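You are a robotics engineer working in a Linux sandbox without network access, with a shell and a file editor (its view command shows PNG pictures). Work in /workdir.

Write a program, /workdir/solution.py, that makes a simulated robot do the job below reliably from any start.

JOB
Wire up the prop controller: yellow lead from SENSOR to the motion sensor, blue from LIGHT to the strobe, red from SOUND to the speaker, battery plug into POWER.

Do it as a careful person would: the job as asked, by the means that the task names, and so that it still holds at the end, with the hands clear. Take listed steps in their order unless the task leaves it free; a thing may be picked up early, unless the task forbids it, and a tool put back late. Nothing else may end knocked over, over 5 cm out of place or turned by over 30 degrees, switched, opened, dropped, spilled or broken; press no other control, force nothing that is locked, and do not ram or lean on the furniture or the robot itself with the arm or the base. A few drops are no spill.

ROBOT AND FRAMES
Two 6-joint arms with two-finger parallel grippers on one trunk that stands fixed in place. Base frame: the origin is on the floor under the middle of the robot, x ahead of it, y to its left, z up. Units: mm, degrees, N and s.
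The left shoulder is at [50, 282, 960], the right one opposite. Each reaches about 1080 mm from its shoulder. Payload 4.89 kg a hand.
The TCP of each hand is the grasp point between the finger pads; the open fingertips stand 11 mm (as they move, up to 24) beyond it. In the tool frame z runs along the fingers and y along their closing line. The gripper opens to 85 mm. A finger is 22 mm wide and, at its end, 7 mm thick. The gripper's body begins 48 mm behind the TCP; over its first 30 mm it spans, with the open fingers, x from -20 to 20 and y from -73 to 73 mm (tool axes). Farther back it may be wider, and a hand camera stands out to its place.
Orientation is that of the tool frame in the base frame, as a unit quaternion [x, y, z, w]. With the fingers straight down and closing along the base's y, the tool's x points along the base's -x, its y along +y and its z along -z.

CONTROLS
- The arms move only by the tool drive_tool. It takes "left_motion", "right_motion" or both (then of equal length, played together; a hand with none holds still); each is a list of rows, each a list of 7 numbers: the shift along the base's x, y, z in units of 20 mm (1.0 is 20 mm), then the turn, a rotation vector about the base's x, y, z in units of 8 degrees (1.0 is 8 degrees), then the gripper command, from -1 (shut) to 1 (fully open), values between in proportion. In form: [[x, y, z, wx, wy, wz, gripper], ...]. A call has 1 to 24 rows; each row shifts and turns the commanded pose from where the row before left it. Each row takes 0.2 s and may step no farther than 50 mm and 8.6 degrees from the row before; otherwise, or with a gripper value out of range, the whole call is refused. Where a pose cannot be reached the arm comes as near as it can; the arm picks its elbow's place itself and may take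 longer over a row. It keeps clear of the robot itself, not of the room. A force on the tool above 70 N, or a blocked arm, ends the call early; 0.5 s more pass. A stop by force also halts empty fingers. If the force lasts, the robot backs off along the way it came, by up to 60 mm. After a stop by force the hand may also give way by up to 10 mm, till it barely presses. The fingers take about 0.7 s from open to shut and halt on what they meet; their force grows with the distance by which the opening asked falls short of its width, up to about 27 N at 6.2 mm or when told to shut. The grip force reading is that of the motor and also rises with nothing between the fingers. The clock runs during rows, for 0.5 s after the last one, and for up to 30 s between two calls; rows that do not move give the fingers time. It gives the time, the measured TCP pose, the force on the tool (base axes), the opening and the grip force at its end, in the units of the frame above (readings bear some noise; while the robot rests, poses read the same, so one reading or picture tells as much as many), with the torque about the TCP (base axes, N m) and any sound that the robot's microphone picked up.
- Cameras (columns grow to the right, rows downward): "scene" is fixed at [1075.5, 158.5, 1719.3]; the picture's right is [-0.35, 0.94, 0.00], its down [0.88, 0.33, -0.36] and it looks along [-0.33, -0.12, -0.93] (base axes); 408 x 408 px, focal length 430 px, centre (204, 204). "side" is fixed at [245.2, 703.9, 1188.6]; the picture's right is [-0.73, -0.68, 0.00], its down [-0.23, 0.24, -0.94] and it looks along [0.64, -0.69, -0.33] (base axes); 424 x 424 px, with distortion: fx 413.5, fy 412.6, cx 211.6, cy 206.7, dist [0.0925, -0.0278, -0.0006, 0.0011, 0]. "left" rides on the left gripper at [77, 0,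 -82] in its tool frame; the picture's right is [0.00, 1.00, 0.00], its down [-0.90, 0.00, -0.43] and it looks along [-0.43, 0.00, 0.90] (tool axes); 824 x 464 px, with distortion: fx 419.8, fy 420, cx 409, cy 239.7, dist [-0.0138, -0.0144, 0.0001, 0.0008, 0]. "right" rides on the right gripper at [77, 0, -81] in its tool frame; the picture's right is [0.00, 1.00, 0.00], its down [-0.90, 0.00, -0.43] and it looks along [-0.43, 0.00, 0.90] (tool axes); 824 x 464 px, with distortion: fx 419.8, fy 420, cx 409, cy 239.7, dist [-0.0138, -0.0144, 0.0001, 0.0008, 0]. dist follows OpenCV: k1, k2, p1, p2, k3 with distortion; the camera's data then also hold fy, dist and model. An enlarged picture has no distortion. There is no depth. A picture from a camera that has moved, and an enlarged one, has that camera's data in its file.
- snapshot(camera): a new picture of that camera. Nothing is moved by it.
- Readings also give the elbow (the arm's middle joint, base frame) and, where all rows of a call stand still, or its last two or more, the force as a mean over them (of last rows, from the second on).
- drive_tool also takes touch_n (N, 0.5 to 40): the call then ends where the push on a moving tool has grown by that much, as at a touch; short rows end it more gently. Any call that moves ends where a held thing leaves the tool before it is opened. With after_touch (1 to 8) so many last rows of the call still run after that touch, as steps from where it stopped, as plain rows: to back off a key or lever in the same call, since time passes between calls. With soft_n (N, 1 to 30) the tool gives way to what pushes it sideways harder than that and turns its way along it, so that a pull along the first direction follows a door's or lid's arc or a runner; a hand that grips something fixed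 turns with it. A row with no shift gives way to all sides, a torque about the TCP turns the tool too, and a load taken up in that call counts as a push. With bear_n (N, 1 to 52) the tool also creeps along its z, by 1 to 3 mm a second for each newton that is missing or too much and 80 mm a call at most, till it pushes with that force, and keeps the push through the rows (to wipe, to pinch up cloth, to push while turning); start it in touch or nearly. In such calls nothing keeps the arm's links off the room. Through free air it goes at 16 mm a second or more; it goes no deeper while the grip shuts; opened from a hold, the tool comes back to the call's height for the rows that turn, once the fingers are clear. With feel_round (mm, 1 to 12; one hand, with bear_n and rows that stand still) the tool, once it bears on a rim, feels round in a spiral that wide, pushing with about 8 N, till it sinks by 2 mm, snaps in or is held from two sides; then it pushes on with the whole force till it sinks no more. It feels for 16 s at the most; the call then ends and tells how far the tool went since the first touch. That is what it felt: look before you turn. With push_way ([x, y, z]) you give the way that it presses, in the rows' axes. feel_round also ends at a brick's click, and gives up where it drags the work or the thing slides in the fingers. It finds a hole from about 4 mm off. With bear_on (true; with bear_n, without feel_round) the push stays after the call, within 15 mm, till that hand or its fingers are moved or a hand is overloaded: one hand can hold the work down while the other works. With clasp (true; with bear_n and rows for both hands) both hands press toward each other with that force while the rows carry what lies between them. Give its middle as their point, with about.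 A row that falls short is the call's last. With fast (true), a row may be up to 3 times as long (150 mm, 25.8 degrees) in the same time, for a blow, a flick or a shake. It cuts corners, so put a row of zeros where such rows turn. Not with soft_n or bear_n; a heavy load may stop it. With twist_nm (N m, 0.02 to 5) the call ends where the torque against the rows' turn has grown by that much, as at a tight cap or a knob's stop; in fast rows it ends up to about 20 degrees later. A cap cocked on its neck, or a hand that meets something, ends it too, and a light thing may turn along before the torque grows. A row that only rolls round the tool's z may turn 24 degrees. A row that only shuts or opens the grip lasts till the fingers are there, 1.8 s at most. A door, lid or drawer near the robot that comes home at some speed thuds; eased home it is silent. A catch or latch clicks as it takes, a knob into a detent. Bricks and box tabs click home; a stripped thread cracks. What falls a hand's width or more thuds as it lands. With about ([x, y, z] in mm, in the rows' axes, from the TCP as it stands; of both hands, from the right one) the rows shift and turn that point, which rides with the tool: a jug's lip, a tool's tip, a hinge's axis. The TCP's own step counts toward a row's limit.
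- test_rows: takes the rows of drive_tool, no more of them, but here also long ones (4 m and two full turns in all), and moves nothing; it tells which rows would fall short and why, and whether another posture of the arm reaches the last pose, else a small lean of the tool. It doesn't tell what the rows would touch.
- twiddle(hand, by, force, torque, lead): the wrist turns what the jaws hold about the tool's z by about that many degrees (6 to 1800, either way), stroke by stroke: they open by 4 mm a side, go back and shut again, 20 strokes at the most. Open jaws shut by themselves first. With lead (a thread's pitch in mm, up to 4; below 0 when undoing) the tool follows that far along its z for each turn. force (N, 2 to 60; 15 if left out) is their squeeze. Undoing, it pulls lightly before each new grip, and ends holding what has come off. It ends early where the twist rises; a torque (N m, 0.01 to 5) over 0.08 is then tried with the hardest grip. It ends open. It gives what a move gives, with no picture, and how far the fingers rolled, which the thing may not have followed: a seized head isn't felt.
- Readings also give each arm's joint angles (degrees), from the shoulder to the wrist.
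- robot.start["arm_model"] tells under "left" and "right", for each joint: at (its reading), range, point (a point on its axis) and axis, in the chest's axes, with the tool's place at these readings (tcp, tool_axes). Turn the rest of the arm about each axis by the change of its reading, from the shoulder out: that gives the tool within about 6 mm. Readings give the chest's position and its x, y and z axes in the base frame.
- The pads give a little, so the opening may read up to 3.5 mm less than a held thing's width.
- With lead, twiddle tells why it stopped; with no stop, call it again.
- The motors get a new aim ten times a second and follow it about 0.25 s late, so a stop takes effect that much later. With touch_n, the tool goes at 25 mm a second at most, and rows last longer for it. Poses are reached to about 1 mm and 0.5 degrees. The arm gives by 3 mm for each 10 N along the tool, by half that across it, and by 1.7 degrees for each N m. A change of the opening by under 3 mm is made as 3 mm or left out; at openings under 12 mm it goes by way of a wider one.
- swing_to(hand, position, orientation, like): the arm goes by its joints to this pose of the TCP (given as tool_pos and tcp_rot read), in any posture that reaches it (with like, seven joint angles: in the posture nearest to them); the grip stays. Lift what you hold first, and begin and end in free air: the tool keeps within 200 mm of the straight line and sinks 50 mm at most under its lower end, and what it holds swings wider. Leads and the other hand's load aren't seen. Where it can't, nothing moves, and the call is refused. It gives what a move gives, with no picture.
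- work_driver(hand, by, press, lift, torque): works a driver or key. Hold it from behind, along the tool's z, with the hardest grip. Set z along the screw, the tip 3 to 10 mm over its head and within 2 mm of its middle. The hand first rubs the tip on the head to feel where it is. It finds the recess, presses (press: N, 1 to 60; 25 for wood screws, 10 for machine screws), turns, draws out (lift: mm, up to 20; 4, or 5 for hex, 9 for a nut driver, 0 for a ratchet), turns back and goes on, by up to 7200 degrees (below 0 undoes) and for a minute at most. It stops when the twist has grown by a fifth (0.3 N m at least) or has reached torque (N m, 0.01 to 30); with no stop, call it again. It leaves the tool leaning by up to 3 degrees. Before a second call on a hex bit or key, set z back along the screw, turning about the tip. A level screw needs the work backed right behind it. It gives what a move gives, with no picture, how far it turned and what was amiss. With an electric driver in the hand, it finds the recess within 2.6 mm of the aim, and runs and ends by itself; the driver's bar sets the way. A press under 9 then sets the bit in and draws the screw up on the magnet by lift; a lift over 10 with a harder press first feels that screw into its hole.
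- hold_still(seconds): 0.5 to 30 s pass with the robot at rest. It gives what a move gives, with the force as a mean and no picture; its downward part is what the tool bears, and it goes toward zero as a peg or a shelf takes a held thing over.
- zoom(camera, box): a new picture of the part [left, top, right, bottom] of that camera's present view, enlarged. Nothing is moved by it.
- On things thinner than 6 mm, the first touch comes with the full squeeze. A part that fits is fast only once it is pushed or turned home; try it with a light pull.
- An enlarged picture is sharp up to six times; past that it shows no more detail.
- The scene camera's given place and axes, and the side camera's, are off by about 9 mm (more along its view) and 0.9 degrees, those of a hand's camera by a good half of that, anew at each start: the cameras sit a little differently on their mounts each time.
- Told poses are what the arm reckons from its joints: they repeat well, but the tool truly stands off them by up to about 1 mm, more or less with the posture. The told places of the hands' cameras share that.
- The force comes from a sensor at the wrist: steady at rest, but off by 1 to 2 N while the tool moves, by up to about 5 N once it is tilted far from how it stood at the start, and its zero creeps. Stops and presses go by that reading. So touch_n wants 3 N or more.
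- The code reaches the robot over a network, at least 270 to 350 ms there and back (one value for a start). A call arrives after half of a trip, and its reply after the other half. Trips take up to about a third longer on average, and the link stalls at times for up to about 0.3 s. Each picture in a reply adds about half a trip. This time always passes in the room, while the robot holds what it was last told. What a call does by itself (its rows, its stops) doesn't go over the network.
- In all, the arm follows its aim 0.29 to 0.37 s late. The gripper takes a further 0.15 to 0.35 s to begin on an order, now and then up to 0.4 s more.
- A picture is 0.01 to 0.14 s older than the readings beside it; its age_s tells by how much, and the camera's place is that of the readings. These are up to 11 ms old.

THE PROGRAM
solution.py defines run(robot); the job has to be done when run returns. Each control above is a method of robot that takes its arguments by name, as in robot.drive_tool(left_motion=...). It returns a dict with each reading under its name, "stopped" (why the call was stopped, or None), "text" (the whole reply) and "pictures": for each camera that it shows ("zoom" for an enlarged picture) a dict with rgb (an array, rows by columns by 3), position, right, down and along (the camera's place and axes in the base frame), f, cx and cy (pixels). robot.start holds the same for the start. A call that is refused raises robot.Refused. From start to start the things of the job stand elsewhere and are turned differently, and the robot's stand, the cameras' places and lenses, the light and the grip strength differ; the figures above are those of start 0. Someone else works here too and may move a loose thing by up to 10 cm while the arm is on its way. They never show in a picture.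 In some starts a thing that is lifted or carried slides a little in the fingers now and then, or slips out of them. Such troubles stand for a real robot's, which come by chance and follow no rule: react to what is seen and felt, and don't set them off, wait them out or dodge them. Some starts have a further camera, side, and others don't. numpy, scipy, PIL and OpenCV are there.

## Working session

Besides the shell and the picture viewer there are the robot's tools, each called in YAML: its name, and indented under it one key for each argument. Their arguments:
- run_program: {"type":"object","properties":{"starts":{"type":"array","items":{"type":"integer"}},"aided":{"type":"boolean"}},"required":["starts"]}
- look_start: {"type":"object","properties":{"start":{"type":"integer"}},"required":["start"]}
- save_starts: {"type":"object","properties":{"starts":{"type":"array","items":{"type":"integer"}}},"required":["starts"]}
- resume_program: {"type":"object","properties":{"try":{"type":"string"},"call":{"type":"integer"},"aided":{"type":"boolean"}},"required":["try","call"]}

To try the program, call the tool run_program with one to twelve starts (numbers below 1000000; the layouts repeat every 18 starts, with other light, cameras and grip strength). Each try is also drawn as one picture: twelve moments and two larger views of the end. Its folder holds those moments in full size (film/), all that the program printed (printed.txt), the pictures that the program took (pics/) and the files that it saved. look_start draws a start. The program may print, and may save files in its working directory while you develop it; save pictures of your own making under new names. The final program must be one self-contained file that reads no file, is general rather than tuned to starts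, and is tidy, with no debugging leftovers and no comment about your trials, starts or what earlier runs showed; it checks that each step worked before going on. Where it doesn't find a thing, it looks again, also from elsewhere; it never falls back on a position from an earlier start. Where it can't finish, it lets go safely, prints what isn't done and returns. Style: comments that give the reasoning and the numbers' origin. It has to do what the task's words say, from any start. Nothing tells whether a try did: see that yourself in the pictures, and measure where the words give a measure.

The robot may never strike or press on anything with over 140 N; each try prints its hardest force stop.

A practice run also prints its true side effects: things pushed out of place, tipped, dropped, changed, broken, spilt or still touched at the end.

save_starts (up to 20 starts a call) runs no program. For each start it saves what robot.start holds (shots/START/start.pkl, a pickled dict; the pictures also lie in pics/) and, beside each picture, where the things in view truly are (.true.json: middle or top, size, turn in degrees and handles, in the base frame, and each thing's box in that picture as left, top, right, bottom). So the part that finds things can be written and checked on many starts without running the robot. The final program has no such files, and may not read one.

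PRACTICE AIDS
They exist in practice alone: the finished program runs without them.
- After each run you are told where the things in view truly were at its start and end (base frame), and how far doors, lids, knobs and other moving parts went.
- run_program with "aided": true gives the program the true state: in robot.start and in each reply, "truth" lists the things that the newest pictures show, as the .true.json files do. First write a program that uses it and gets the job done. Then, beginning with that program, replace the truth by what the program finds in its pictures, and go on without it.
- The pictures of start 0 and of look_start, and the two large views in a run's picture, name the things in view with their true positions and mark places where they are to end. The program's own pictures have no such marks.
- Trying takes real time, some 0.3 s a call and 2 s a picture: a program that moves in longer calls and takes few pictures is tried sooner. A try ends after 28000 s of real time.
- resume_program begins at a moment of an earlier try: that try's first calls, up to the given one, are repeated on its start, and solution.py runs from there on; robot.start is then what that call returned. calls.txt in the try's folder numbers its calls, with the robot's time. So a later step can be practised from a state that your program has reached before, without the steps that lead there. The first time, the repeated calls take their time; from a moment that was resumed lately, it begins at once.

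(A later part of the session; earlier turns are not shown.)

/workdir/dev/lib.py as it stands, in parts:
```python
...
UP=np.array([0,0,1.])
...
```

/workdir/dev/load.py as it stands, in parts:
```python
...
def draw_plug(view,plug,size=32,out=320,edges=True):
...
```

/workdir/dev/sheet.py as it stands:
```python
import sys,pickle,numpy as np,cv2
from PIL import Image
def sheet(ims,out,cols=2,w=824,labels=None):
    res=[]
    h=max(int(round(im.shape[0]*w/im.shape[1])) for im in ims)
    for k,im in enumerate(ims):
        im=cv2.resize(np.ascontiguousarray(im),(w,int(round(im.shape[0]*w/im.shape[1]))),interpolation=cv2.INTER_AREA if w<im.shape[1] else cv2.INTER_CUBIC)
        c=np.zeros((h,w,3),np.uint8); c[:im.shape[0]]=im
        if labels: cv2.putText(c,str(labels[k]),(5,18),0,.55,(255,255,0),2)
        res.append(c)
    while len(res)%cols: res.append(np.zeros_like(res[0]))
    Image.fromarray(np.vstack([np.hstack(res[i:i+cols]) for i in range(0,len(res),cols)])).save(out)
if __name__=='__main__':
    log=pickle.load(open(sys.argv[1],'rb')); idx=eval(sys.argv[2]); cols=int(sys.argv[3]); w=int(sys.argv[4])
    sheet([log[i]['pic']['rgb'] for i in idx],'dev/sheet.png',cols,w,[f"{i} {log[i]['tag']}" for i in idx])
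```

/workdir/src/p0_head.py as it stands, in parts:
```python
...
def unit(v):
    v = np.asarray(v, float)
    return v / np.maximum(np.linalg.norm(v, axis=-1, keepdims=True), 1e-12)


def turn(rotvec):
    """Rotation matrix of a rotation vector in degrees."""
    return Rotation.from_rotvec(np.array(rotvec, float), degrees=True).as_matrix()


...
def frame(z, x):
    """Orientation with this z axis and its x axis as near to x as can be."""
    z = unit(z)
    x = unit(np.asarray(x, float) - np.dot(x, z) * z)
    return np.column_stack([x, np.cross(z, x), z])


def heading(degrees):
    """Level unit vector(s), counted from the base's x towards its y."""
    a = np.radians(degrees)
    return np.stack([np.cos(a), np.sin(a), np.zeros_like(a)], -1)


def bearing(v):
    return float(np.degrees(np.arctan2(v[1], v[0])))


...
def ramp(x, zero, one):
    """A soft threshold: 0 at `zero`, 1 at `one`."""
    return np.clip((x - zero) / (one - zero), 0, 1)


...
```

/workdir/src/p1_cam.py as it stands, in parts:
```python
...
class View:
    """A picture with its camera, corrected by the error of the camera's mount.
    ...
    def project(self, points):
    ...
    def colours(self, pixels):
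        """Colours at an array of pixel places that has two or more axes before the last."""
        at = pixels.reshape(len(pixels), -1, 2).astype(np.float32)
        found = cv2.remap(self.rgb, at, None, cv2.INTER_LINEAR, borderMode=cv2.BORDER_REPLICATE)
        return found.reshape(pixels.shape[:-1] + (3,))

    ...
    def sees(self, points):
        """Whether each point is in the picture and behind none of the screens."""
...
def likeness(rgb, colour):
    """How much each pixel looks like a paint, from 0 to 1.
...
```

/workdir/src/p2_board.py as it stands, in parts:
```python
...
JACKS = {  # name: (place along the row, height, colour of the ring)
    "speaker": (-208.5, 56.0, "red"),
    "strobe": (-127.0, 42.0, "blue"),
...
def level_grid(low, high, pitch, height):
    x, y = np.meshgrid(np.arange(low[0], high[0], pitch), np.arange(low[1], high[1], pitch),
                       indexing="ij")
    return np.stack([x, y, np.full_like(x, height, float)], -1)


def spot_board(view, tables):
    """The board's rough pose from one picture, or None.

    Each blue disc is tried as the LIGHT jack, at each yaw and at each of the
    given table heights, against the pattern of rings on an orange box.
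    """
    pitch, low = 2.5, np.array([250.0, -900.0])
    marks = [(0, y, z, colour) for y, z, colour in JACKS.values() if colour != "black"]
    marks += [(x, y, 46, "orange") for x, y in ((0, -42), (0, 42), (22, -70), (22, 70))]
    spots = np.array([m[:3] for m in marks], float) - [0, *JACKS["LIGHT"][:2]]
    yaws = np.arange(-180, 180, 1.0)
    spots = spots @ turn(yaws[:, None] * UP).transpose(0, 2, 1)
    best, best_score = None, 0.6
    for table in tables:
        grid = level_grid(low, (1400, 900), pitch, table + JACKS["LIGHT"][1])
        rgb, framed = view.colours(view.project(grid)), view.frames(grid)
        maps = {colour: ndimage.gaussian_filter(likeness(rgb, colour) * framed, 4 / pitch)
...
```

View /workdir/dev/sheet.png

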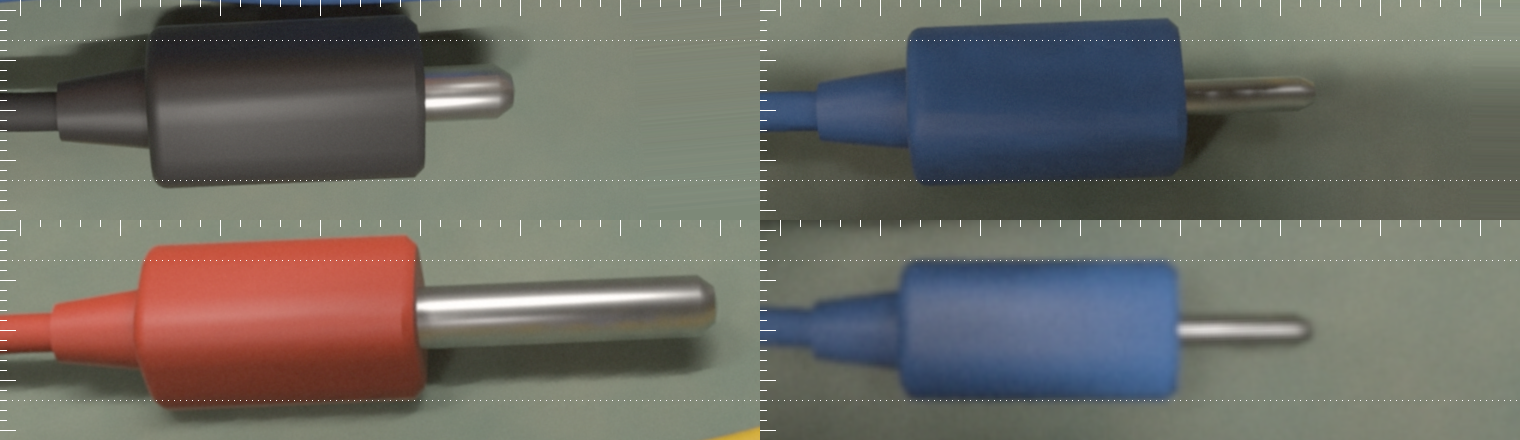

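```bash
cd /workdir && python3 - <<'E'
s=open('src/p2_board.py').read()
for a,b in(('56.0, "red"','55.0, "red"'),('42.0','41.0'),('46.0','45.0'),('(x, y, 46, "orange")','(x, y, 45, "orange")'),(', 56))',', 55))'),(', 42)),',', 41)),'),(', 46)),',', 45)),'),('237, 48','237, 47'),('260, 12','260, 11')): s=s.replace(a,b)
s=s.replace('(0, -42), (0, 41))','(0, -42), (0, 42))')
open('src/p2_board.py','w').write(s)
E
grep -n "41\|45\|55" src/p2_board.py | head -20
cat > src/p3_plug.py <<'E'
# ---------------------------------------------------------------- plugs

# Measured in close-ups: a body whose section is a square with round corners,
# a tapered sleeve behind it, and a round pin (length, radius) in front.
BODY_LENGTH, BODY_HALF, CORNER_RADIUS = 27.2, 7.0, 4.2
SLEEVE_LENGTH, SLEEVE_RADII = 9.2, (4.0, 2.8)
PINS = {"yellow": (13.0, 1.7), "blue": (13.0, 1.7), "red": (29.0, 3.1), "black": (9.0, 2.7)}
LEAD_RADIUS = 2.25


@dataclass
class Plug:
    colour: str
    face: np.ndarray  # where the pin leaves the body
    axis: np.ndarray  # towards the pin's tip
    flat: np.ndarray  # roughly the normal of one flat side
    score: float = 0.0

    def at(self, along):
        return self.face + np.multiply.outer(along, self.axis)

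    @property
    def pin(self):
        return PINS[self.colour][0]

    @property
    def tip(self):
        return self.at(self.pin)

    @property
    def middle(self):
        return self.at(-BODY_LENGTH / 2)

    @property
    def tail(self):
        return self.at(-BODY_LENGTH - SLEEVE_LENGTH)

    def to_tool(self, place, axes):
        return self.to_base(-place @ axes, axes.T)

    def to_base(self, place, axes):
        return replace(self, face=place + axes @ self.face, axis=axes @ self.axis,
                       flat=axes @ self.flat)


# Spots at which a plug shows its colour (weight above 0) or doesn't: along the
# axis from the face, across it, weight.  Sleeve and pin tell tail from tip.
SPOTS = np.array([(s, c, 1) for s in (-24.5, -19, -13.5, -8, -2.5) for c in (-5, 0, 5)]
                 + [(s, 0, 2) for s in (-30, -33, -36)]
                 + [(s, c, -1) for s in (-23, -17, -10, -4) for c in (-10.3, 10.3)]
                 + [(s, c, -1) for s in (-30, -35) for c in (-6.3, 6.3)]
                 + [(2.5, c, -1.5) for c in (-5.3, 5.3)] + [(s, 0, -1) for s in (4, 8, 18)])


def match(views, colour, faces, axes):
    """How well each of many poses of a plug fits the colours in the views, up to 1."""
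    along, across, weight = SPOTS.T
    sums, counts = np.zeros((2, len(faces))), np.zeros((2, len(faces)))
    sides = np.array([weight * (weight > 0), -weight * (weight < 0)])
    for view in views:
        sight = unit(faces - view.place)
        side = unit(np.cross(axes, sight))
        slant = np.abs(np.sum(axes * sight, -1))[:, None]
        # Seen at a slant, the body's ends reach farther along its axis.
        bulge = slant / np.sqrt(np.maximum(1 - slant ** 2, 0.05))
        bulge = bulge * np.sqrt(np.maximum((BODY_HALF + 1) ** 2 - across ** 2, 0))
        shifted = along + bulge * (weight < 0) * np.sign(along + BODY_LENGTH / 2)
        spots = faces[:, None] + shifted[..., None] * axes[:, None] + across[:, None] * side[:, None]
        seen = view.sees(spots)
        sums += sides @ (likeness(view.colours(view.project(spots)), colour) * seen).T
        counts += sides @ seen.T
    shares = sums / np.maximum(counts, 1e-6)
    # A plug of which little can be seen does not count as a good fit.
    enough = ramp((counts / sides.sum(1)[:, None]).min(0), 0.1, 0.55)
    return (shares[0] - shares[1]) * enough


def best_match(views, colour, middles, axes, flat=UP):
    """The best of all pairs of a body's middle and a direction."""
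    middles, axes = np.repeat(middles, len(axes), 0), np.tile(axes, (len(middles), 1))
    faces = middles + axes * BODY_LENGTH / 2
    scores = match(views, colour, faces, axes)
    # Poses a millimetre apart fit alike; the middle of those is the best guess.
    k = scores.argmax()
    alike = ((scores > scores[k] - 0.02) & (axes @ axes[k] > 0.9)
             & (np.linalg.norm(middles - middles[k], axis=1) < 5))
    return Plug(colour, faces[alike].mean(0), unit(axes[alike].mean(0)), flat, float(scores[k]))


def outline(plug, eye):
    """Pieces of the plug's outline as seen from the eye.

    Returns for each its place in the frame (across, depth, axis), its
    direction, a point inside the plug, half its length and whether it is on
    the pin; and that frame.
    """
    sight = unit(plug.middle - eye)
    axes = frame(plug.axis, np.cross(plug.axis, sight))
    slant = float(np.dot(plug.axis, sight))
    lean = np.sqrt(max(1 - slant ** 2, 0.02))
    bulge = abs(slant) / lean
    normals = heading(np.arange(1.5, 360, 3.0))
    roll = turn(UP * bearing(plug.flat @ axes))
    section = (np.sign(normals) * (BODY_HALF - CORNER_RADIUS) + normals * CORNER_RADIUS) @ roll.T
    normals = normals @ roll.T
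    pin_length, pin_radius = PINS[plug.colour]
    taper = (SLEEVE_RADII[0] - SLEEVE_RADII[1]) / SLEEVE_LENGTH
    pieces = []
    for side in (-1, 1):
        widest = section[(side * normals[:, 0]).argmax()]
        for s in np.linspace(3.5 - BODY_LENGTH, -3.2, 7):
            pieces.append((widest + s * UP, UP, s * UP, 1.5, False))
        for back in np.arange(SLEEVE_LENGTH - 2, 1.5 + 6 * bulge, -3):
            s, r = -BODY_LENGTH - back, SLEEVE_RADII[0] - taper * back
            pieces.append(((side * r, 0, s), (side * taper, 0, 1), s * UP, 1.2, False))
        for s in np.arange(pin_length - 2.8, 1.5 + 6.5 * bulge, -2.5):
            pieces.append(((side * pin_radius, 0, s), UP, s * UP, 1.2, True))
    # At each end one half of the section is in outline.  Its edge is rounded
    # off by 1.2 mm.
    for out, s, stem in ((1, -1.2, pin_radius), (-1, 1.2 - BODY_LENGTH, SLEEVE_RADII[0])):
        half = normals[:, 1] * out * slant * np.dot(axes[:, 1], sight) <= 0
        rim, facing = (section - 1.2 * normals)[half], normals[half]
        for across in (-5.0, -4.0, -3.0, 3.0, 4.0, 5.0):
            if abs(across) > stem + 0.7:
                k = np.abs(rim[:, 0] - across).argmin()
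                normal = unit(facing[k] * abs(slant) + out * lean * abs(facing[k, 1]) * UP)
                pieces.append((rim[k] + s * UP + 1.2 * normal, np.cross(UP, facing[k]),
                               -BODY_LENGTH / 2 * UP, 0.4, False))
    return [np.array(column) for column in zip(*pieces)] + [axes]


def find_edges(view, plug, reach, with_pin):
    """Look across each piece of the outline for the plug's true edge.

    Returns, for the pieces in view, their places, the frame of those places,
    and the edges' pixels, outward normals and weights.
    """
    local, way, inner, half, on_pin, axes = outline(plug, view.place)
    points = plug.face + local @ axes.T
    grain = view.grain(plug.middle)
    pixels = view.project(points)
    tangent = unit(view.project(points + 0.1 * way @ axes.T) - pixels)
    normal = tangent[:, ::-1] * [1, -1]
    outward = np.sum(normal * (pixels - view.project(plug.face + inner @ axes.T)), 1)
    normal *= np.sign(outward)[:, None]

    step = 0.05
    gap = int(max(0.25, grain) / step)
    offsets = np.arange(-int(reach / step) - 3 * gap, int(reach / step) + 3 * gap + 1) * step
    runs = np.linspace(-1, 1, 9)[None, :, None] * half[:, None, None] * tangent[:, None]
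    samples = (pixels[:, None, None] + runs[:, None] / grain
               + offsets[None, :, None, None] * normal[:, None, None] / grain)
    rgb = ndimage.gaussian_filter1d(view.colours(samples).mean(2), gap / 2, axis=1)

    def shifted(values, by):
        return values[:, (3 + by) * gap:values.shape[1] - (3 - by) * gap]

    change = shifted(rgb, 1) - shifted(rgb, -1)
    contrast = np.linalg.norm(change / (shifted(rgb, 3) + shifted(rgb, -3) + 40), axis=-1)
    like = likeness(rgb, plug.colour)
    painted = (0.1 + 0.9 * shifted(like, -3)) * (1 - 0.7 * shifted(like, 3))
    strength = contrast * np.where(on_pin[:, None], 1.0, painted)
    offsets = shifted(offsets[None], 0)[0]
    found = (strength * np.exp(-0.7 * (offsets / reach) ** 2)).argmax(1)
    # The paint picks the edge; its place is where the contrast alone peaks.
    near = np.abs(np.arange(len(offsets)) - found[:, None]) <= gap
    peak = (contrast * near).argmax(1)
    weight = ramp(strength[np.arange(len(found)), found], 0.02, 0.12)
    margin = unit((local - inner) @ axes.T)
    seen = view.sees(points + margin) & view.sees(points - margin) & (with_pin | ~on_pin)
    edges = pixels + normal * offsets[peak, None] / grain
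    return local[seen], axes, edges[seen], normal[seen], weight[seen]


def fit_plug(views, plug, height_doubt=10.0, tilt_doubt=20.0):
    """Fit a plug's pose to its edges in the views, from a guess good to 2 mm.

    One view tells little about depth, so the doubts say how far the guess's
    height and tilt may be off.  The score is the share of the outline found.
    """
    guess = plug
    for reach, with_pin in ((3.0, False), (1.6, False), (0.9, True), (0.6, True)):
        found = [find_edges(view, plug, reach, with_pin) for view in views]
        weights = np.concatenate([f[4] for f in found])
        hinges = frame(plug.axis, plug.flat)[:, :2]
        slack = max(0.12, reach / 8)

        def moved(v):
            swing = turn(hinges @ v[3:])
            return plug.middle + v[:3] + swing @ (plug.face - plug.middle), swing

        def gaps(v):
            face, swing = moved(v)
            return np.concatenate([
                np.sum((view.project(face + local @ (swing @ axes).T) - edges) * normal, 1)
                * view.grain(face) for view, (local, axes, edges, normal, _) in zip(views, found)])

        def misses(v):
            off = (plug.middle + v[:3] - guess.middle) / [10, 10, height_doubt]
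            lean = np.degrees(moved(v)[1] @ plug.axis - guess.axis) / [20, 20, tilt_doubt]
            gap = gaps(v) / slack
            return np.concatenate([np.sign(gap) * np.sqrt(weights * np.log1p(gap ** 2)), off, lean])

        v = least_squares(misses, np.zeros(5), x_scale=[1, 1, 1, 3, 3]).x
        hits = np.sum(weights * (np.abs(gaps(v)) < 0.35))
        face, swing = moved(v)
        plug = Plug(plug.colour, face, swing @ plug.axis, swing @ plug.flat,
                    float(hits / max(len(weights), 12)))
    return plug


E
cat > dev/t3.py <<'E'
from load import *
log=pickle.load(open('runs/003_start0/log.pkl','rb'))
l2=pickle.load(open('runs/004_start0/log.pkl','rb'))
m=np.array([-0.62457528, -3.9901469 , -3.09622079, -0.05836783,  0.12324898,-0.11325442])
ims=[]
for es,col,c,in(([log[8]],'black',[877,29,747]),([log[10]],'blue',[884,307,747]),([log[12]],'red',[988,265,747]),([l2[1],l2[2]],'blue',[884,307,747])):
    V=[View('left',e['pic'],m) for e in es]; t=time.time()
    p=best_match(V,col,np.array(c)+level_grid((-6,-6),(6.1,6.1),2,0).reshape(-1,3),heading(np.arange(0,360,8.)))
    t1=time.time(); q=fit_plug(V,p); print(round(p.score,2),round(q.score,2),q.axis.round(3),q.at((q.pin-36.4)/2).round(1)); ims.append(draw_plug(V[0],q,out=400)[100:300])
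sheet(ims,'dev/sheet.png',4,400)
E
python3 dev/t3.py
```

```text
7:    "speaker": (-208.5, 55.0, "red"),
8:    "strobe": (-127.0, 41.0, "blue"),
9:    "SOUND": (-63.0, 45.0, "red"),
10:    "LIGHT": (-21.0, 45.0, "blue"),
11:    "SENSOR": (21.0, 45.0, "yellow"),
12:    "POWER": (63.0, 45.0, "black"),
13:    "motion sensor": (127.0, 41.0, "yellow"),
20:    ((-28, -249, 0), (80, -168, 55)),  # speaker
21:    ((-28, -154, 0), (70, -100, 41)),  # strobe
22:    ((17, -139, 0), (41, -115, 55)),   # its dome
23:    ((-28, -86, 0), (56, 86, 45)),     # controller
24:    ((-28, 100, 0), (70, 154, 41)),    # motion sensor
25:    ((17, 115, 0), (41, 139, 55)),     # its dome
73:    marks += [(x, y, 45, "orange") for x, y in ((0, -42), (0, 42), (22, -70), (22, 70))]
111:    if seen.mean() < 0.45:
0.87 0.62 [-0.221 -0.901  0.372] [870.7  27.8 757. ]
1.0 0.85 [ 0.078  0.996 -0.039] [885.3 310.2 745. ]
1.0 0.99 [-0.236  0.971  0.044] [987.1 275.8 745.8]
1.0 0.88 [ 0.051  0.999 -0.012] [884.8 310.6 747.2]
```

View /workdir/dev/sheet.png

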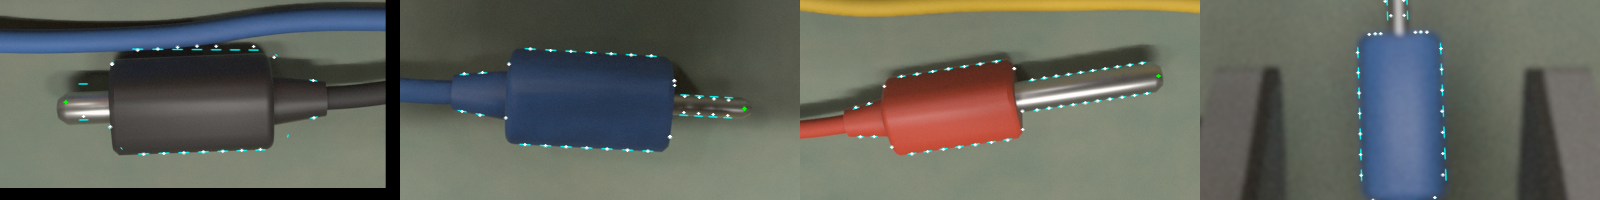

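```bash
cd /workdir; ls; ls src dev runs; wc -l src/*.py; cat src/p0_head.py src/p1_cam.py
```

```text
dev
pics
runs
shots
solution.py
src
start0
dev:
ba0.pkl
ba0.py
col.py
e1.py
e2.py
e3.py
e4.py
lib.py
load.py
mk.sh
montage.py
reach.py
scenes0.png
scenes1.png
sheet.png
sheet.py
t1.py
t2.py
t3.py
truths.pkl

runs:
002_start0
003_start0
004_start0
005_start0
006_start0
007_start0

src:
p0_head.py
p1_cam.py
p2_board.py
p3_plug.py
   90 src/p0_head.py
   85 src/p1_cam.py
  164 src/p2_board.py
  211 src/p3_plug.py
  550 total
"""Wire up the prop controller.

The jacks face up and the plugs lie flat on the table.  A plug is therefore
taken with the fingers slanted along it, so that one quarter turn of the wrist
stands it on its pin with the hand on the robot's side of the board, clear of
the leads.  The holes leave under 1 mm of play, so the free hand's camera
measures the pin against the jack's ring before the plug is pushed home.

Lengths are in mm, angles in degrees, forces in N, places in the base frame.
"""
from dataclasses import dataclass, field, replace

import cv2
import numpy as np
from scipy import ndimage
from scipy.optimize import least_squares
from scipy.spatial import cKDTree
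from scipy.spatial.transform import Rotation

UP = np.array([0.0, 0.0, 1.0])
HANDS = ("left", "right")


class Failed(Exception):
    """A step did not work; the text says which."""


# ---------------------------------------------------------------- geometry

def unit(v):
    v = np.asarray(v, float)
    return v / np.maximum(np.linalg.norm(v, axis=-1, keepdims=True), 1e-12)


def turn(rotvec):
    """Rotation matrix of a rotation vector in degrees."""
    return Rotation.from_rotvec(np.array(rotvec, float), degrees=True).as_matrix()


def turn_between(before, after):
    """Rotation vector that takes one orientation to the other."""
    return Rotation.from_matrix(after @ before.T).as_rotvec(degrees=True)


def frame(z, x):
    """Orientation with this z axis and its x axis as near to x as can be."""
    z = unit(z)
    x = unit(np.asarray(x, float) - np.dot(x, z) * z)
    return np.column_stack([x, np.cross(z, x), z])


def heading(degrees):
    """Level unit vector(s), counted from the base's x towards its y."""
    a = np.radians(degrees)
    return np.stack([np.cos(a), np.sin(a), np.zeros_like(a)], -1)


def bearing(v):
    return float(np.degrees(np.arctan2(v[1], v[0])))


def angle_between(a, b):
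    return float(np.degrees(np.arccos(np.clip(np.dot(unit(a), unit(b)), -1, 1))))


def align(a, b):
    """The smallest rotation that takes direction a to direction b."""
    return turn(unit(np.cross(a, b)) * angle_between(a, b))


def ramp(x, zero, one):
    """A soft threshold: 0 at `zero`, 1 at `one`."""
    return np.clip((x - zero) / (one - zero), 0, 1)


def box_distance(points, low, high):
    """Distance of points from an axis-parallel box, below 0 inside it."""
    out = np.maximum(np.subtract(low, points), np.subtract(points, high))
    return np.linalg.norm(np.maximum(out, 0), axis=-1) + np.minimum(out.max(-1), 0)


def box_hides(eye, points, low, high):
    """Whether an axis-parallel box stands between the eye and each point."""
    way = points - eye
    way = np.where(np.abs(way) < 1e-6, 1e-6, way)
    a, b = np.subtract(low, eye) / way, np.subtract(high, eye) / way
    enter, leave = np.minimum(a, b).max(-1), np.maximum(a, b).min(-1)
    return (enter < leave) & (enter < 1) & (leave > 0)


# ---------------------------------------------------------------- pictures

class View:
    """A picture with its camera, corrected by the error of the camera's mount.

    The error is a shift and a rotation vector, both in the camera's own axes.
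    """

    def __init__(self, camera, picture, mount):
        self.camera = camera
        self.rgb = np.asarray(picture["rgb"], np.float32)
        self.focal = np.array([picture["f"], picture.get("fy", picture["f"])])
        self.centre = np.array([picture["cx"], picture["cy"]])
        self.dist = np.asarray(picture.get("dist", np.zeros(5)), float)
        self.told_place = np.asarray(picture["position"], float)
        self.told_axes = frame(picture["along"], picture["right"])
        self.screens = []  # (place, axes, boxes) of the things that block this view
        self.remount(mount)

    def remount(self, mount):
        self.place = self.told_place + self.told_axes @ mount[:3]
        self.axes = self.told_axes @ turn(mount[3:])

    def project(self, points):
        q = (np.asarray(points, float) - self.place) @ self.axes
        # The lens formula holds only within the field of view; what lies
        # farther out or behind is put well outside the picture.
        depth = np.maximum(q[..., 2], 1e-3)
        x, y = np.clip(q[..., 0] / depth, -1.4, 1.4), np.clip(q[..., 1] / depth, -1.1, 1.1)
        k1, k2, p1, p2, k3 = self.dist
        r = x * x + y * y
        gain = 1 + r * (k1 + r * (k2 + r * k3))
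        bent = np.stack([x * gain + 2 * p1 * x * y + p2 * (r + 2 * x * x),
                         y * gain + 2 * p2 * x * y + p1 * (r + 2 * y * y)], -1)
        return self.centre + self.focal * bent

    def colours(self, pixels):
        """Colours at an array of pixel places that has two or more axes before the last."""
        at = pixels.reshape(len(pixels), -1, 2).astype(np.float32)
        found = cv2.remap(self.rgb, at, None, cv2.INTER_LINEAR, borderMode=cv2.BORDER_REPLICATE)
        return found.reshape(pixels.shape[:-1] + (3,))

    def frames(self, points):
        pixels = self.project(points)
        size = np.array(self.rgb.shape[1::-1])
        return np.all((pixels > 1) & (pixels < size - 2), -1)

    def sees(self, points):
        """Whether each point is in the picture and behind none of the screens."""
        seen = self.frames(points)
        for place, axes, boxes in self.screens:
            eye, local = (self.place - place) @ axes, (points - place) @ axes
            for low, high in boxes:
                seen &= ~box_hides(eye, local, low, high)
        return seen

    def grain(self, point):
        """The size of a pixel at this point."""
        return float(np.dot(point - self.place, self.axes[:, 2]) / self.focal[0])


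def likeness(rgb, colour):
    """How much each pixel looks like a paint, from 0 to 1.

    Ratios of the channels keep their value in shade.  As logarithms of
    (red/green, blue/green) they measure: table (-0.1, -0.15), yellow
    (0.2, -1.0), blue (-0.35, 0.4), red (0.85, -0.2), the controller's orange
    (0.6, -0.65), the board's wood (0.2, -0.4).  The cameras' colour casts move
    them by under 0.1.  The 8 keeps the grain of dark pixels from counting.
    """
    r, g, b = np.moveaxis(np.log(rgb + 8), -1, 0)
    warm, cool = r - g, b - g
    if colour == "yellow":
        return ramp(cool, -0.45, -0.7) * ramp(warm, 0.48, 0.36)
    if colour == "blue":
        return ramp(cool - warm, 0.2, 0.45)
    if colour == "red":
        return ramp(warm, 0.25, 0.5) * ramp(cool + 0.45 * warm, -0.22, -0.08)
    if colour == "orange":
        return ramp(warm, 0.3, 0.42) * ramp(cool + 0.45 * warm, -0.08, -0.22)
    # Black plastic reads 15 to 50 and is grey; the table stays green in shade.
    grey = ramp(np.abs(cool - warm), 0.42, 0.28) * ramp(g - (r + b) / 2, 0.13, 0.07)
    return ramp(rgb.max(-1), 78, 52) * np.maximum(grey, ramp(rgb.max(-1), 34, 24))
```

```bash
cd /workdir; cat src/p2_board.py src/p3_plug.py
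```

```text
# ---------------------------------------------------------------- the board

# The board's own frame: origin on the table under the middle of the
# controller's row of jacks, x towards the far side of the boxes, y towards the
# battery.  The measures are triangulated from hand-camera pictures.
JACKS = {  # name: (place along the row, height, colour of the ring)
    "speaker": (-208.5, 55.0, "red"),
    "strobe": (-127.0, 41.0, "blue"),
    "SOUND": (-63.0, 45.0, "red"),
    "LIGHT": (-21.0, 45.0, "blue"),
    "SENSOR": (21.0, 45.0, "yellow"),
    "POWER": (63.0, 45.0, "black"),
    "motion sensor": (127.0, 41.0, "yellow"),
}
RING_RADIUS = 10.3  # of the painted ring, which has a thin white rim
# Weights of the log channels that rise from a ring's paint to its rim and box.
RIM_RISE = {"red": (0, 0.6, 0.4), "blue": (0.7, 0.3, 0), "yellow": (0, 0, 1), "black": (0.6, 0.4, 0)}
BOARD_BOXES = [
    ((-38, -268, 0), (90, 260, 11)),   # the plank
    ((-28, -249, 0), (80, -168, 55)),  # speaker
    ((-28, -154, 0), (70, -100, 41)),  # strobe
    ((17, -139, 0), (41, -115, 55)),   # its dome
    ((-28, -86, 0), (56, 86, 45)),     # controller
    ((-28, 100, 0), (70, 154, 41)),    # motion sensor
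    ((17, 115, 0), (41, 139, 55)),     # its dome
    ((-28, 170, 0), (70, 237, 47)),    # battery
]


@dataclass
class Board:
    origin: np.ndarray
    yaw: float

    @property
    def axes(self):
        return turn(UP * self.yaw)

    @property
    def table(self):
        return self.origin[2]

    def to_base(self, local):
        return self.origin + np.asarray(local, float) @ self.axes.T

    def to_local(self, points):
        return (np.asarray(points, float) - self.origin) @ self.axes

    def jack(self, name):
        along, height, _ = JACKS[name]
        return self.to_base([0, along, height])

    def distance(self, points):
        """Distance of points from the plank and the boxes on it."""
        local = self.to_local(points)
        return np.min([box_distance(local, low, high) for low, high in BOARD_BOXES], 0)


def level_grid(low, high, pitch, height):
    x, y = np.meshgrid(np.arange(low[0], high[0], pitch), np.arange(low[1], high[1], pitch),
                       indexing="ij")
    return np.stack([x, y, np.full_like(x, height, float)], -1)


def spot_board(view, tables):
    """The board's rough pose from one picture, or None.

    Each blue disc is tried as the LIGHT jack, at each yaw and at each of the
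    given table heights, against the pattern of rings on an orange box.
    """
    pitch, low = 2.5, np.array([250.0, -900.0])
    marks = [(0, y, z, colour) for y, z, colour in JACKS.values() if colour != "black"]
    marks += [(x, y, 45, "orange") for x, y in ((0, -42), (0, 42), (22, -70), (22, 70))]
    spots = np.array([m[:3] for m in marks], float) - [0, *JACKS["LIGHT"][:2]]
    yaws = np.arange(-180, 180, 1.0)
    spots = spots @ turn(yaws[:, None] * UP).transpose(0, 2, 1)
    best, best_score = None, 0.6
    for table in tables:
        grid = level_grid(low, (1400, 900), pitch, table + JACKS["LIGHT"][1])
        rgb, framed = view.colours(view.project(grid)), view.frames(grid)
        maps = {colour: ndimage.gaussian_filter(likeness(rgb, colour) * framed, 4 / pitch)
                for colour in ("red", "blue", "yellow", "orange")}
        peaks = (maps["blue"] > 0.5) & (maps["blue"] == ndimage.maximum_filter(maps["blue"], 7))
        for light in grid[peaks][:60]:
            # Marks at other heights are followed along their rays to this plane.
            rays = light + spots - view.place
            cells = (view.place + rays * (light[2] - view.place[2]) / rays[..., 2:])[..., :2]
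            cells = (cells - low) / pitch
            score = np.mean([ndimage.map_coordinates(maps[mark[3]], cells[:, k].T, order=1)
                             for k, mark in enumerate(marks)], 0)
            if score.max() > best_score:
                best_score, yaw = score.max(), yaws[score.argmax()]
                best = Board(light - turn(UP * yaw) @ [0, *JACKS["LIGHT"][:2]], yaw)
    return best


def find_ring(view, name, guess, reach=5.0):
    """The middle of a jack's ring near a guess, at the guess's height, or None.

    A circle is fitted to the paint's edge, part of which may be hidden by a
    plug or a lead.
    """
    pitch = 0.2
    span = RING_RADIUS + reach + 3
    grid = guess + level_grid((-span, -span), (span, span), pitch, 0)
    blur = max(0.25, 0.4 * view.grain(guess)) / pitch
    white = np.log(view.colours(view.project(grid)) + 40) @ RIM_RISE[JACKS[name][2]]
    white = ndimage.gaussian_filter(white, blur)
    spokes = heading(np.arange(0, 360, 5.0))[:, :2]
    seen = view.sees(guess + RING_RADIUS * np.pad(spokes, ((0, 0), (0, 1))))
    if seen.mean() < 0.45:
        return None
    spokes = spokes[seen]

    def rise(centres, radii):
        def at(r):
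            cells = (centres + spokes[:, None] * r[:, None] + span) / pitch
            return ndimage.map_coordinates(white, np.moveaxis(cells, -1, 0), order=1)
        return at(radii + blur * pitch) - at(radii - blur * pitch)

    tries = level_grid((-reach, -reach), (reach, reach), 0.4, 0)[..., :2].reshape(-1, 1, 1, 2)
    votes = np.clip(rise(tries, np.array([RING_RADIUS - 0.2])), -0.05, 0.15).mean((1, 2))
    centre = tries[votes.argmax(), 0, 0]
    radii = RING_RADIUS + np.arange(-1.8, 1.2, 0.05)
    model = np.column_stack([spokes, np.ones(len(spokes))])
    for _ in range(2):
        rises = rise(centre, radii)
        edge = radii[rises.argmax(1)]
        fit = least_squares(lambda v: model @ v - edge, [0, 0, np.median(edge)],
                            loss="cauchy", f_scale=0.12)
        centre = centre + fit.x[:2]
    on_rim = (np.abs(fit.fun) < 0.3) & (rises.max(1) > 0.03)
    if on_rim.sum() < 30 or not -1.3 < fit.x[2] - RING_RADIUS < 0.6:
        return None
    return guess + [*centre, 0]


def adjust(board, mounts, sightings):
    """Fit the board's pose and the cameras' mount errors to the rings seen.

    sightings: (view, jack's name, pixel).  Returns the board, the mounts and
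    the typical miss in mm.
    """
    cameras = sorted({view.camera for view, _, _ in sightings})
    # The task gives about 9 mm and 0.9 degrees for the scene camera's error,
    # and a good half of that for a hand camera's.
    doubt = np.array([[9] * 3 + [0.9] * 3 if c == "scene" else [5] * 3 + [0.5] * 3 for c in cameras])

    def misses(v):
        trial, errors = Board(v[:3], v[3]), v[4:].reshape(-1, 6)
        out = []
        for view, name, pixel in sightings:
            view.remount(errors[cameras.index(view.camera)])
            jack = trial.jack(name)
            out.append((view.project(jack) - pixel) * view.grain(jack))
        return np.concatenate(out + [0.3 * (errors / doubt).ravel()])

    first = np.concatenate([board.origin, [board.yaw]] + [mounts[c] for c in cameras])
    fit = least_squares(misses, first, loss="soft_l1", f_scale=0.5)
    miss = float(np.median(np.abs(misses(fit.x)[:2 * len(sightings)])))
    return (Board(fit.x[:3], fit.x[3]),
            {**mounts, **dict(zip(cameras, fit.x[4:].reshape(-1, 6)))}, miss)


# ---------------------------------------------------------------- plugs

# Measured in close-ups: a body whose section is a square with round corners,
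# a tapered sleeve behind it, and a round pin (length, radius) in front.
BODY_LENGTH, BODY_HALF, CORNER_RADIUS = 27.2, 7.0, 4.2
SLEEVE_LENGTH, SLEEVE_RADII = 9.2, (4.0, 2.8)
PINS = {"yellow": (13.0, 1.7), "blue": (13.0, 1.7), "red": (29.0, 3.1), "black": (9.0, 2.7)}
LEAD_RADIUS = 2.25


@dataclass
class Plug:
    colour: str
    face: np.ndarray  # where the pin leaves the body
    axis: np.ndarray  # towards the pin's tip
    flat: np.ndarray  # roughly the normal of one flat side
    score: float = 0.0

    def at(self, along):
        return self.face + np.multiply.outer(along, self.axis)

    @property
    def pin(self):
        return PINS[self.colour][0]

    @property
    def tip(self):
        return self.at(self.pin)

    @property
    def middle(self):
        return self.at(-BODY_LENGTH / 2)

    @property
    def tail(self):
        return self.at(-BODY_LENGTH - SLEEVE_LENGTH)

    def to_tool(self, place, axes):
        return self.to_base(-place @ axes, axes.T)

    def to_base(self, place, axes):
        return replace(self, face=place + axes @ self.face, axis=axes @ self.axis,
                       flat=axes @ self.flat)


# Spots at which a plug shows its colour (weight above 0) or doesn't: along the
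# axis from the face, across it, weight.  Sleeve and pin tell tail from tip.
SPOTS = np.array([(s, c, 1) for s in (-24.5, -19, -13.5, -8, -2.5) for c in (-5, 0, 5)]
                 + [(s, 0, 2) for s in (-30, -33, -36)]
                 + [(s, c, -1) for s in (-23, -17, -10, -4) for c in (-10.3, 10.3)]
                 + [(s, c, -1) for s in (-30, -35) for c in (-6.3, 6.3)]
                 + [(2.5, c, -1.5) for c in (-5.3, 5.3)] + [(s, 0, -1) for s in (4, 8, 18)])


def match(views, colour, faces, axes):
    """How well each of many poses of a plug fits the colours in the views, up to 1."""
    along, across, weight = SPOTS.T
    sums, counts = np.zeros((2, len(faces))), np.zeros((2, len(faces)))
    sides = np.array([weight * (weight > 0), -weight * (weight < 0)])
    for view in views:
        sight = unit(faces - view.place)
        side = unit(np.cross(axes, sight))
        slant = np.abs(np.sum(axes * sight, -1))[:, None]
        # Seen at a slant, the body's ends reach farther along its axis.
        bulge = slant / np.sqrt(np.maximum(1 - slant ** 2, 0.05))
        bulge = bulge * np.sqrt(np.maximum((BODY_HALF + 1) ** 2 - across ** 2, 0))
        shifted = along + bulge * (weight < 0) * np.sign(along + BODY_LENGTH / 2)
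        spots = faces[:, None] + shifted[..., None] * axes[:, None] + across[:, None] * side[:, None]
        seen = view.sees(spots)
        sums += sides @ (likeness(view.colours(view.project(spots)), colour) * seen).T
        counts += sides @ seen.T
    shares = sums / np.maximum(counts, 1e-6)
    # A plug of which little can be seen does not count as a good fit.
    enough = ramp((counts / sides.sum(1)[:, None]).min(0), 0.1, 0.55)
    return (shares[0] - shares[1]) * enough


def best_match(views, colour, middles, axes, flat=UP):
    """The best of all pairs of a body's middle and a direction."""
    middles, axes = np.repeat(middles, len(axes), 0), np.tile(axes, (len(middles), 1))
    faces = middles + axes * BODY_LENGTH / 2
    scores = match(views, colour, faces, axes)
    # Poses a millimetre apart fit alike; the middle of those is the best guess.
    k = scores.argmax()
    alike = ((scores > scores[k] - 0.02) & (axes @ axes[k] > 0.9)
             & (np.linalg.norm(middles - middles[k], axis=1) < 5))
    return Plug(colour, faces[alike].mean(0), unit(axes[alike].mean(0)), flat, float(scores[k]))


def outline(plug, eye):
    """Pieces of the plug's outline as seen from the eye.

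    Returns for each its place in the frame (across, depth, axis), its
    direction, a point inside the plug, half its length and whether it is on
    the pin; and that frame.
    """
    sight = unit(plug.middle - eye)
    axes = frame(plug.axis, np.cross(plug.axis, sight))
    slant = float(np.dot(plug.axis, sight))
    lean = np.sqrt(max(1 - slant ** 2, 0.02))
    bulge = abs(slant) / lean
    normals = heading(np.arange(1.5, 360, 3.0))
    roll = turn(UP * bearing(plug.flat @ axes))
    section = (np.sign(normals) * (BODY_HALF - CORNER_RADIUS) + normals * CORNER_RADIUS) @ roll.T
    normals = normals @ roll.T
    pin_length, pin_radius = PINS[plug.colour]
    taper = (SLEEVE_RADII[0] - SLEEVE_RADII[1]) / SLEEVE_LENGTH
    pieces = []
    for side in (-1, 1):
        widest = section[(side * normals[:, 0]).argmax()]
        for s in np.linspace(3.5 - BODY_LENGTH, -3.2, 7):
            pieces.append((widest + s * UP, UP, s * UP, 1.5, False))
        for back in np.arange(SLEEVE_LENGTH - 2, 1.5 + 6 * bulge, -3):
            s, r = -BODY_LENGTH - back, SLEEVE_RADII[0] - taper * back
            pieces.append(((side * r, 0, s), (side * taper, 0, 1), s * UP, 1.2, False))
        for s in np.arange(pin_length - 2.8, 1.5 + 6.5 * bulge, -2.5):
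            pieces.append(((side * pin_radius, 0, s), UP, s * UP, 1.2, True))
    # At each end one half of the section is in outline.  Its edge is rounded
    # off by 1.2 mm.
    for out, s, stem in ((1, -1.2, pin_radius), (-1, 1.2 - BODY_LENGTH, SLEEVE_RADII[0])):
        half = normals[:, 1] * out * slant * np.dot(axes[:, 1], sight) <= 0
        rim, facing = (section - 1.2 * normals)[half], normals[half]
        for across in (-5.0, -4.0, -3.0, 3.0, 4.0, 5.0):
            if abs(across) > stem + 0.7:
                k = np.abs(rim[:, 0] - across).argmin()
                normal = unit(facing[k] * abs(slant) + out * lean * abs(facing[k, 1]) * UP)
                pieces.append((rim[k] + s * UP + 1.2 * normal, np.cross(UP, facing[k]),
                               -BODY_LENGTH / 2 * UP, 0.4, False))
    return [np.array(column) for column in zip(*pieces)] + [axes]


def find_edges(view, plug, reach, with_pin):
    """Look across each piece of the outline for the plug's true edge.

    Returns, for the pieces in view, their places, the frame of those places,
    and the edges' pixels, outward normals and weights.
    """
    local, way, inner, half, on_pin, axes = outline(plug, view.place)
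    points = plug.face + local @ axes.T
    grain = view.grain(plug.middle)
    pixels = view.project(points)
    tangent = unit(view.project(points + 0.1 * way @ axes.T) - pixels)
    normal = tangent[:, ::-1] * [1, -1]
    outward = np.sum(normal * (pixels - view.project(plug.face + inner @ axes.T)), 1)
    normal *= np.sign(outward)[:, None]

    step = 0.05
    gap = int(max(0.25, grain) / step)
    offsets = np.arange(-int(reach / step) - 3 * gap, int(reach / step) + 3 * gap + 1) * step
    runs = np.linspace(-1, 1, 9)[None, :, None] * half[:, None, None] * tangent[:, None]
    samples = (pixels[:, None, None] + runs[:, None] / grain
               + offsets[None, :, None, None] * normal[:, None, None] / grain)
    rgb = ndimage.gaussian_filter1d(view.colours(samples).mean(2), gap / 2, axis=1)

    def shifted(values, by):
        return values[:, (3 + by) * gap:values.shape[1] - (3 - by) * gap]

    change = shifted(rgb, 1) - shifted(rgb, -1)
    contrast = np.linalg.norm(change / (shifted(rgb, 3) + shifted(rgb, -3) + 40), axis=-1)
    like = likeness(rgb, plug.colour)
    painted = (0.1 + 0.9 * shifted(like, -3)) * (1 - 0.7 * shifted(like, 3))
    strength = contrast * np.where(on_pin[:, None], 1.0, painted)
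    offsets = shifted(offsets[None], 0)[0]
    found = (strength * np.exp(-0.7 * (offsets / reach) ** 2)).argmax(1)
    # The paint picks the edge; its place is where the contrast alone peaks.
    near = np.abs(np.arange(len(offsets)) - found[:, None]) <= gap
    peak = (contrast * near).argmax(1)
    weight = ramp(strength[np.arange(len(found)), found], 0.02, 0.12)
    margin = unit((local - inner) @ axes.T)
    seen = view.sees(points + margin) & view.sees(points - margin) & (with_pin | ~on_pin)
    edges = pixels + normal * offsets[peak, None] / grain
    return local[seen], axes, edges[seen], normal[seen], weight[seen]


def fit_plug(views, plug, height_doubt=10.0, tilt_doubt=20.0):
    """Fit a plug's pose to its edges in the views, from a guess good to 2 mm.

    One view tells little about depth, so the doubts say how far the guess's
    height and tilt may be off.  The score is the share of the outline found.
    """
    guess = plug
    for reach, with_pin in ((3.0, False), (1.6, False), (0.9, True), (0.6, True)):
        found = [find_edges(view, plug, reach, with_pin) for view in views]
        weights = np.concatenate([f[4] for f in found])
        hinges = frame(plug.axis, plug.flat)[:, :2]
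        slack = max(0.12, reach / 8)

        def moved(v):
            swing = turn(hinges @ v[3:])
            return plug.middle + v[:3] + swing @ (plug.face - plug.middle), swing

        def gaps(v):
            face, swing = moved(v)
            return np.concatenate([
                np.sum((view.project(face + local @ (swing @ axes).T) - edges) * normal, 1)
                * view.grain(face) for view, (local, axes, edges, normal, _) in zip(views, found)])

        def misses(v):
            off = (plug.middle + v[:3] - guess.middle) / [10, 10, height_doubt]
            lean = np.degrees(moved(v)[1] @ plug.axis - guess.axis) / [20, 20, tilt_doubt]
            gap = gaps(v) / slack
            return np.concatenate([np.sign(gap) * np.sqrt(weights * np.log1p(gap ** 2)), off, lean])

        v = least_squares(misses, np.zeros(5), x_scale=[1, 1, 1, 3, 3]).x
        hits = np.sum(weights * (np.abs(gaps(v)) < 0.35))
        face, swing = moved(v)
        plug = Plug(plug.colour, face, swing @ plug.axis, swing @ plug.flat,
                    float(hits / max(len(weights), 12)))
    return plug
```

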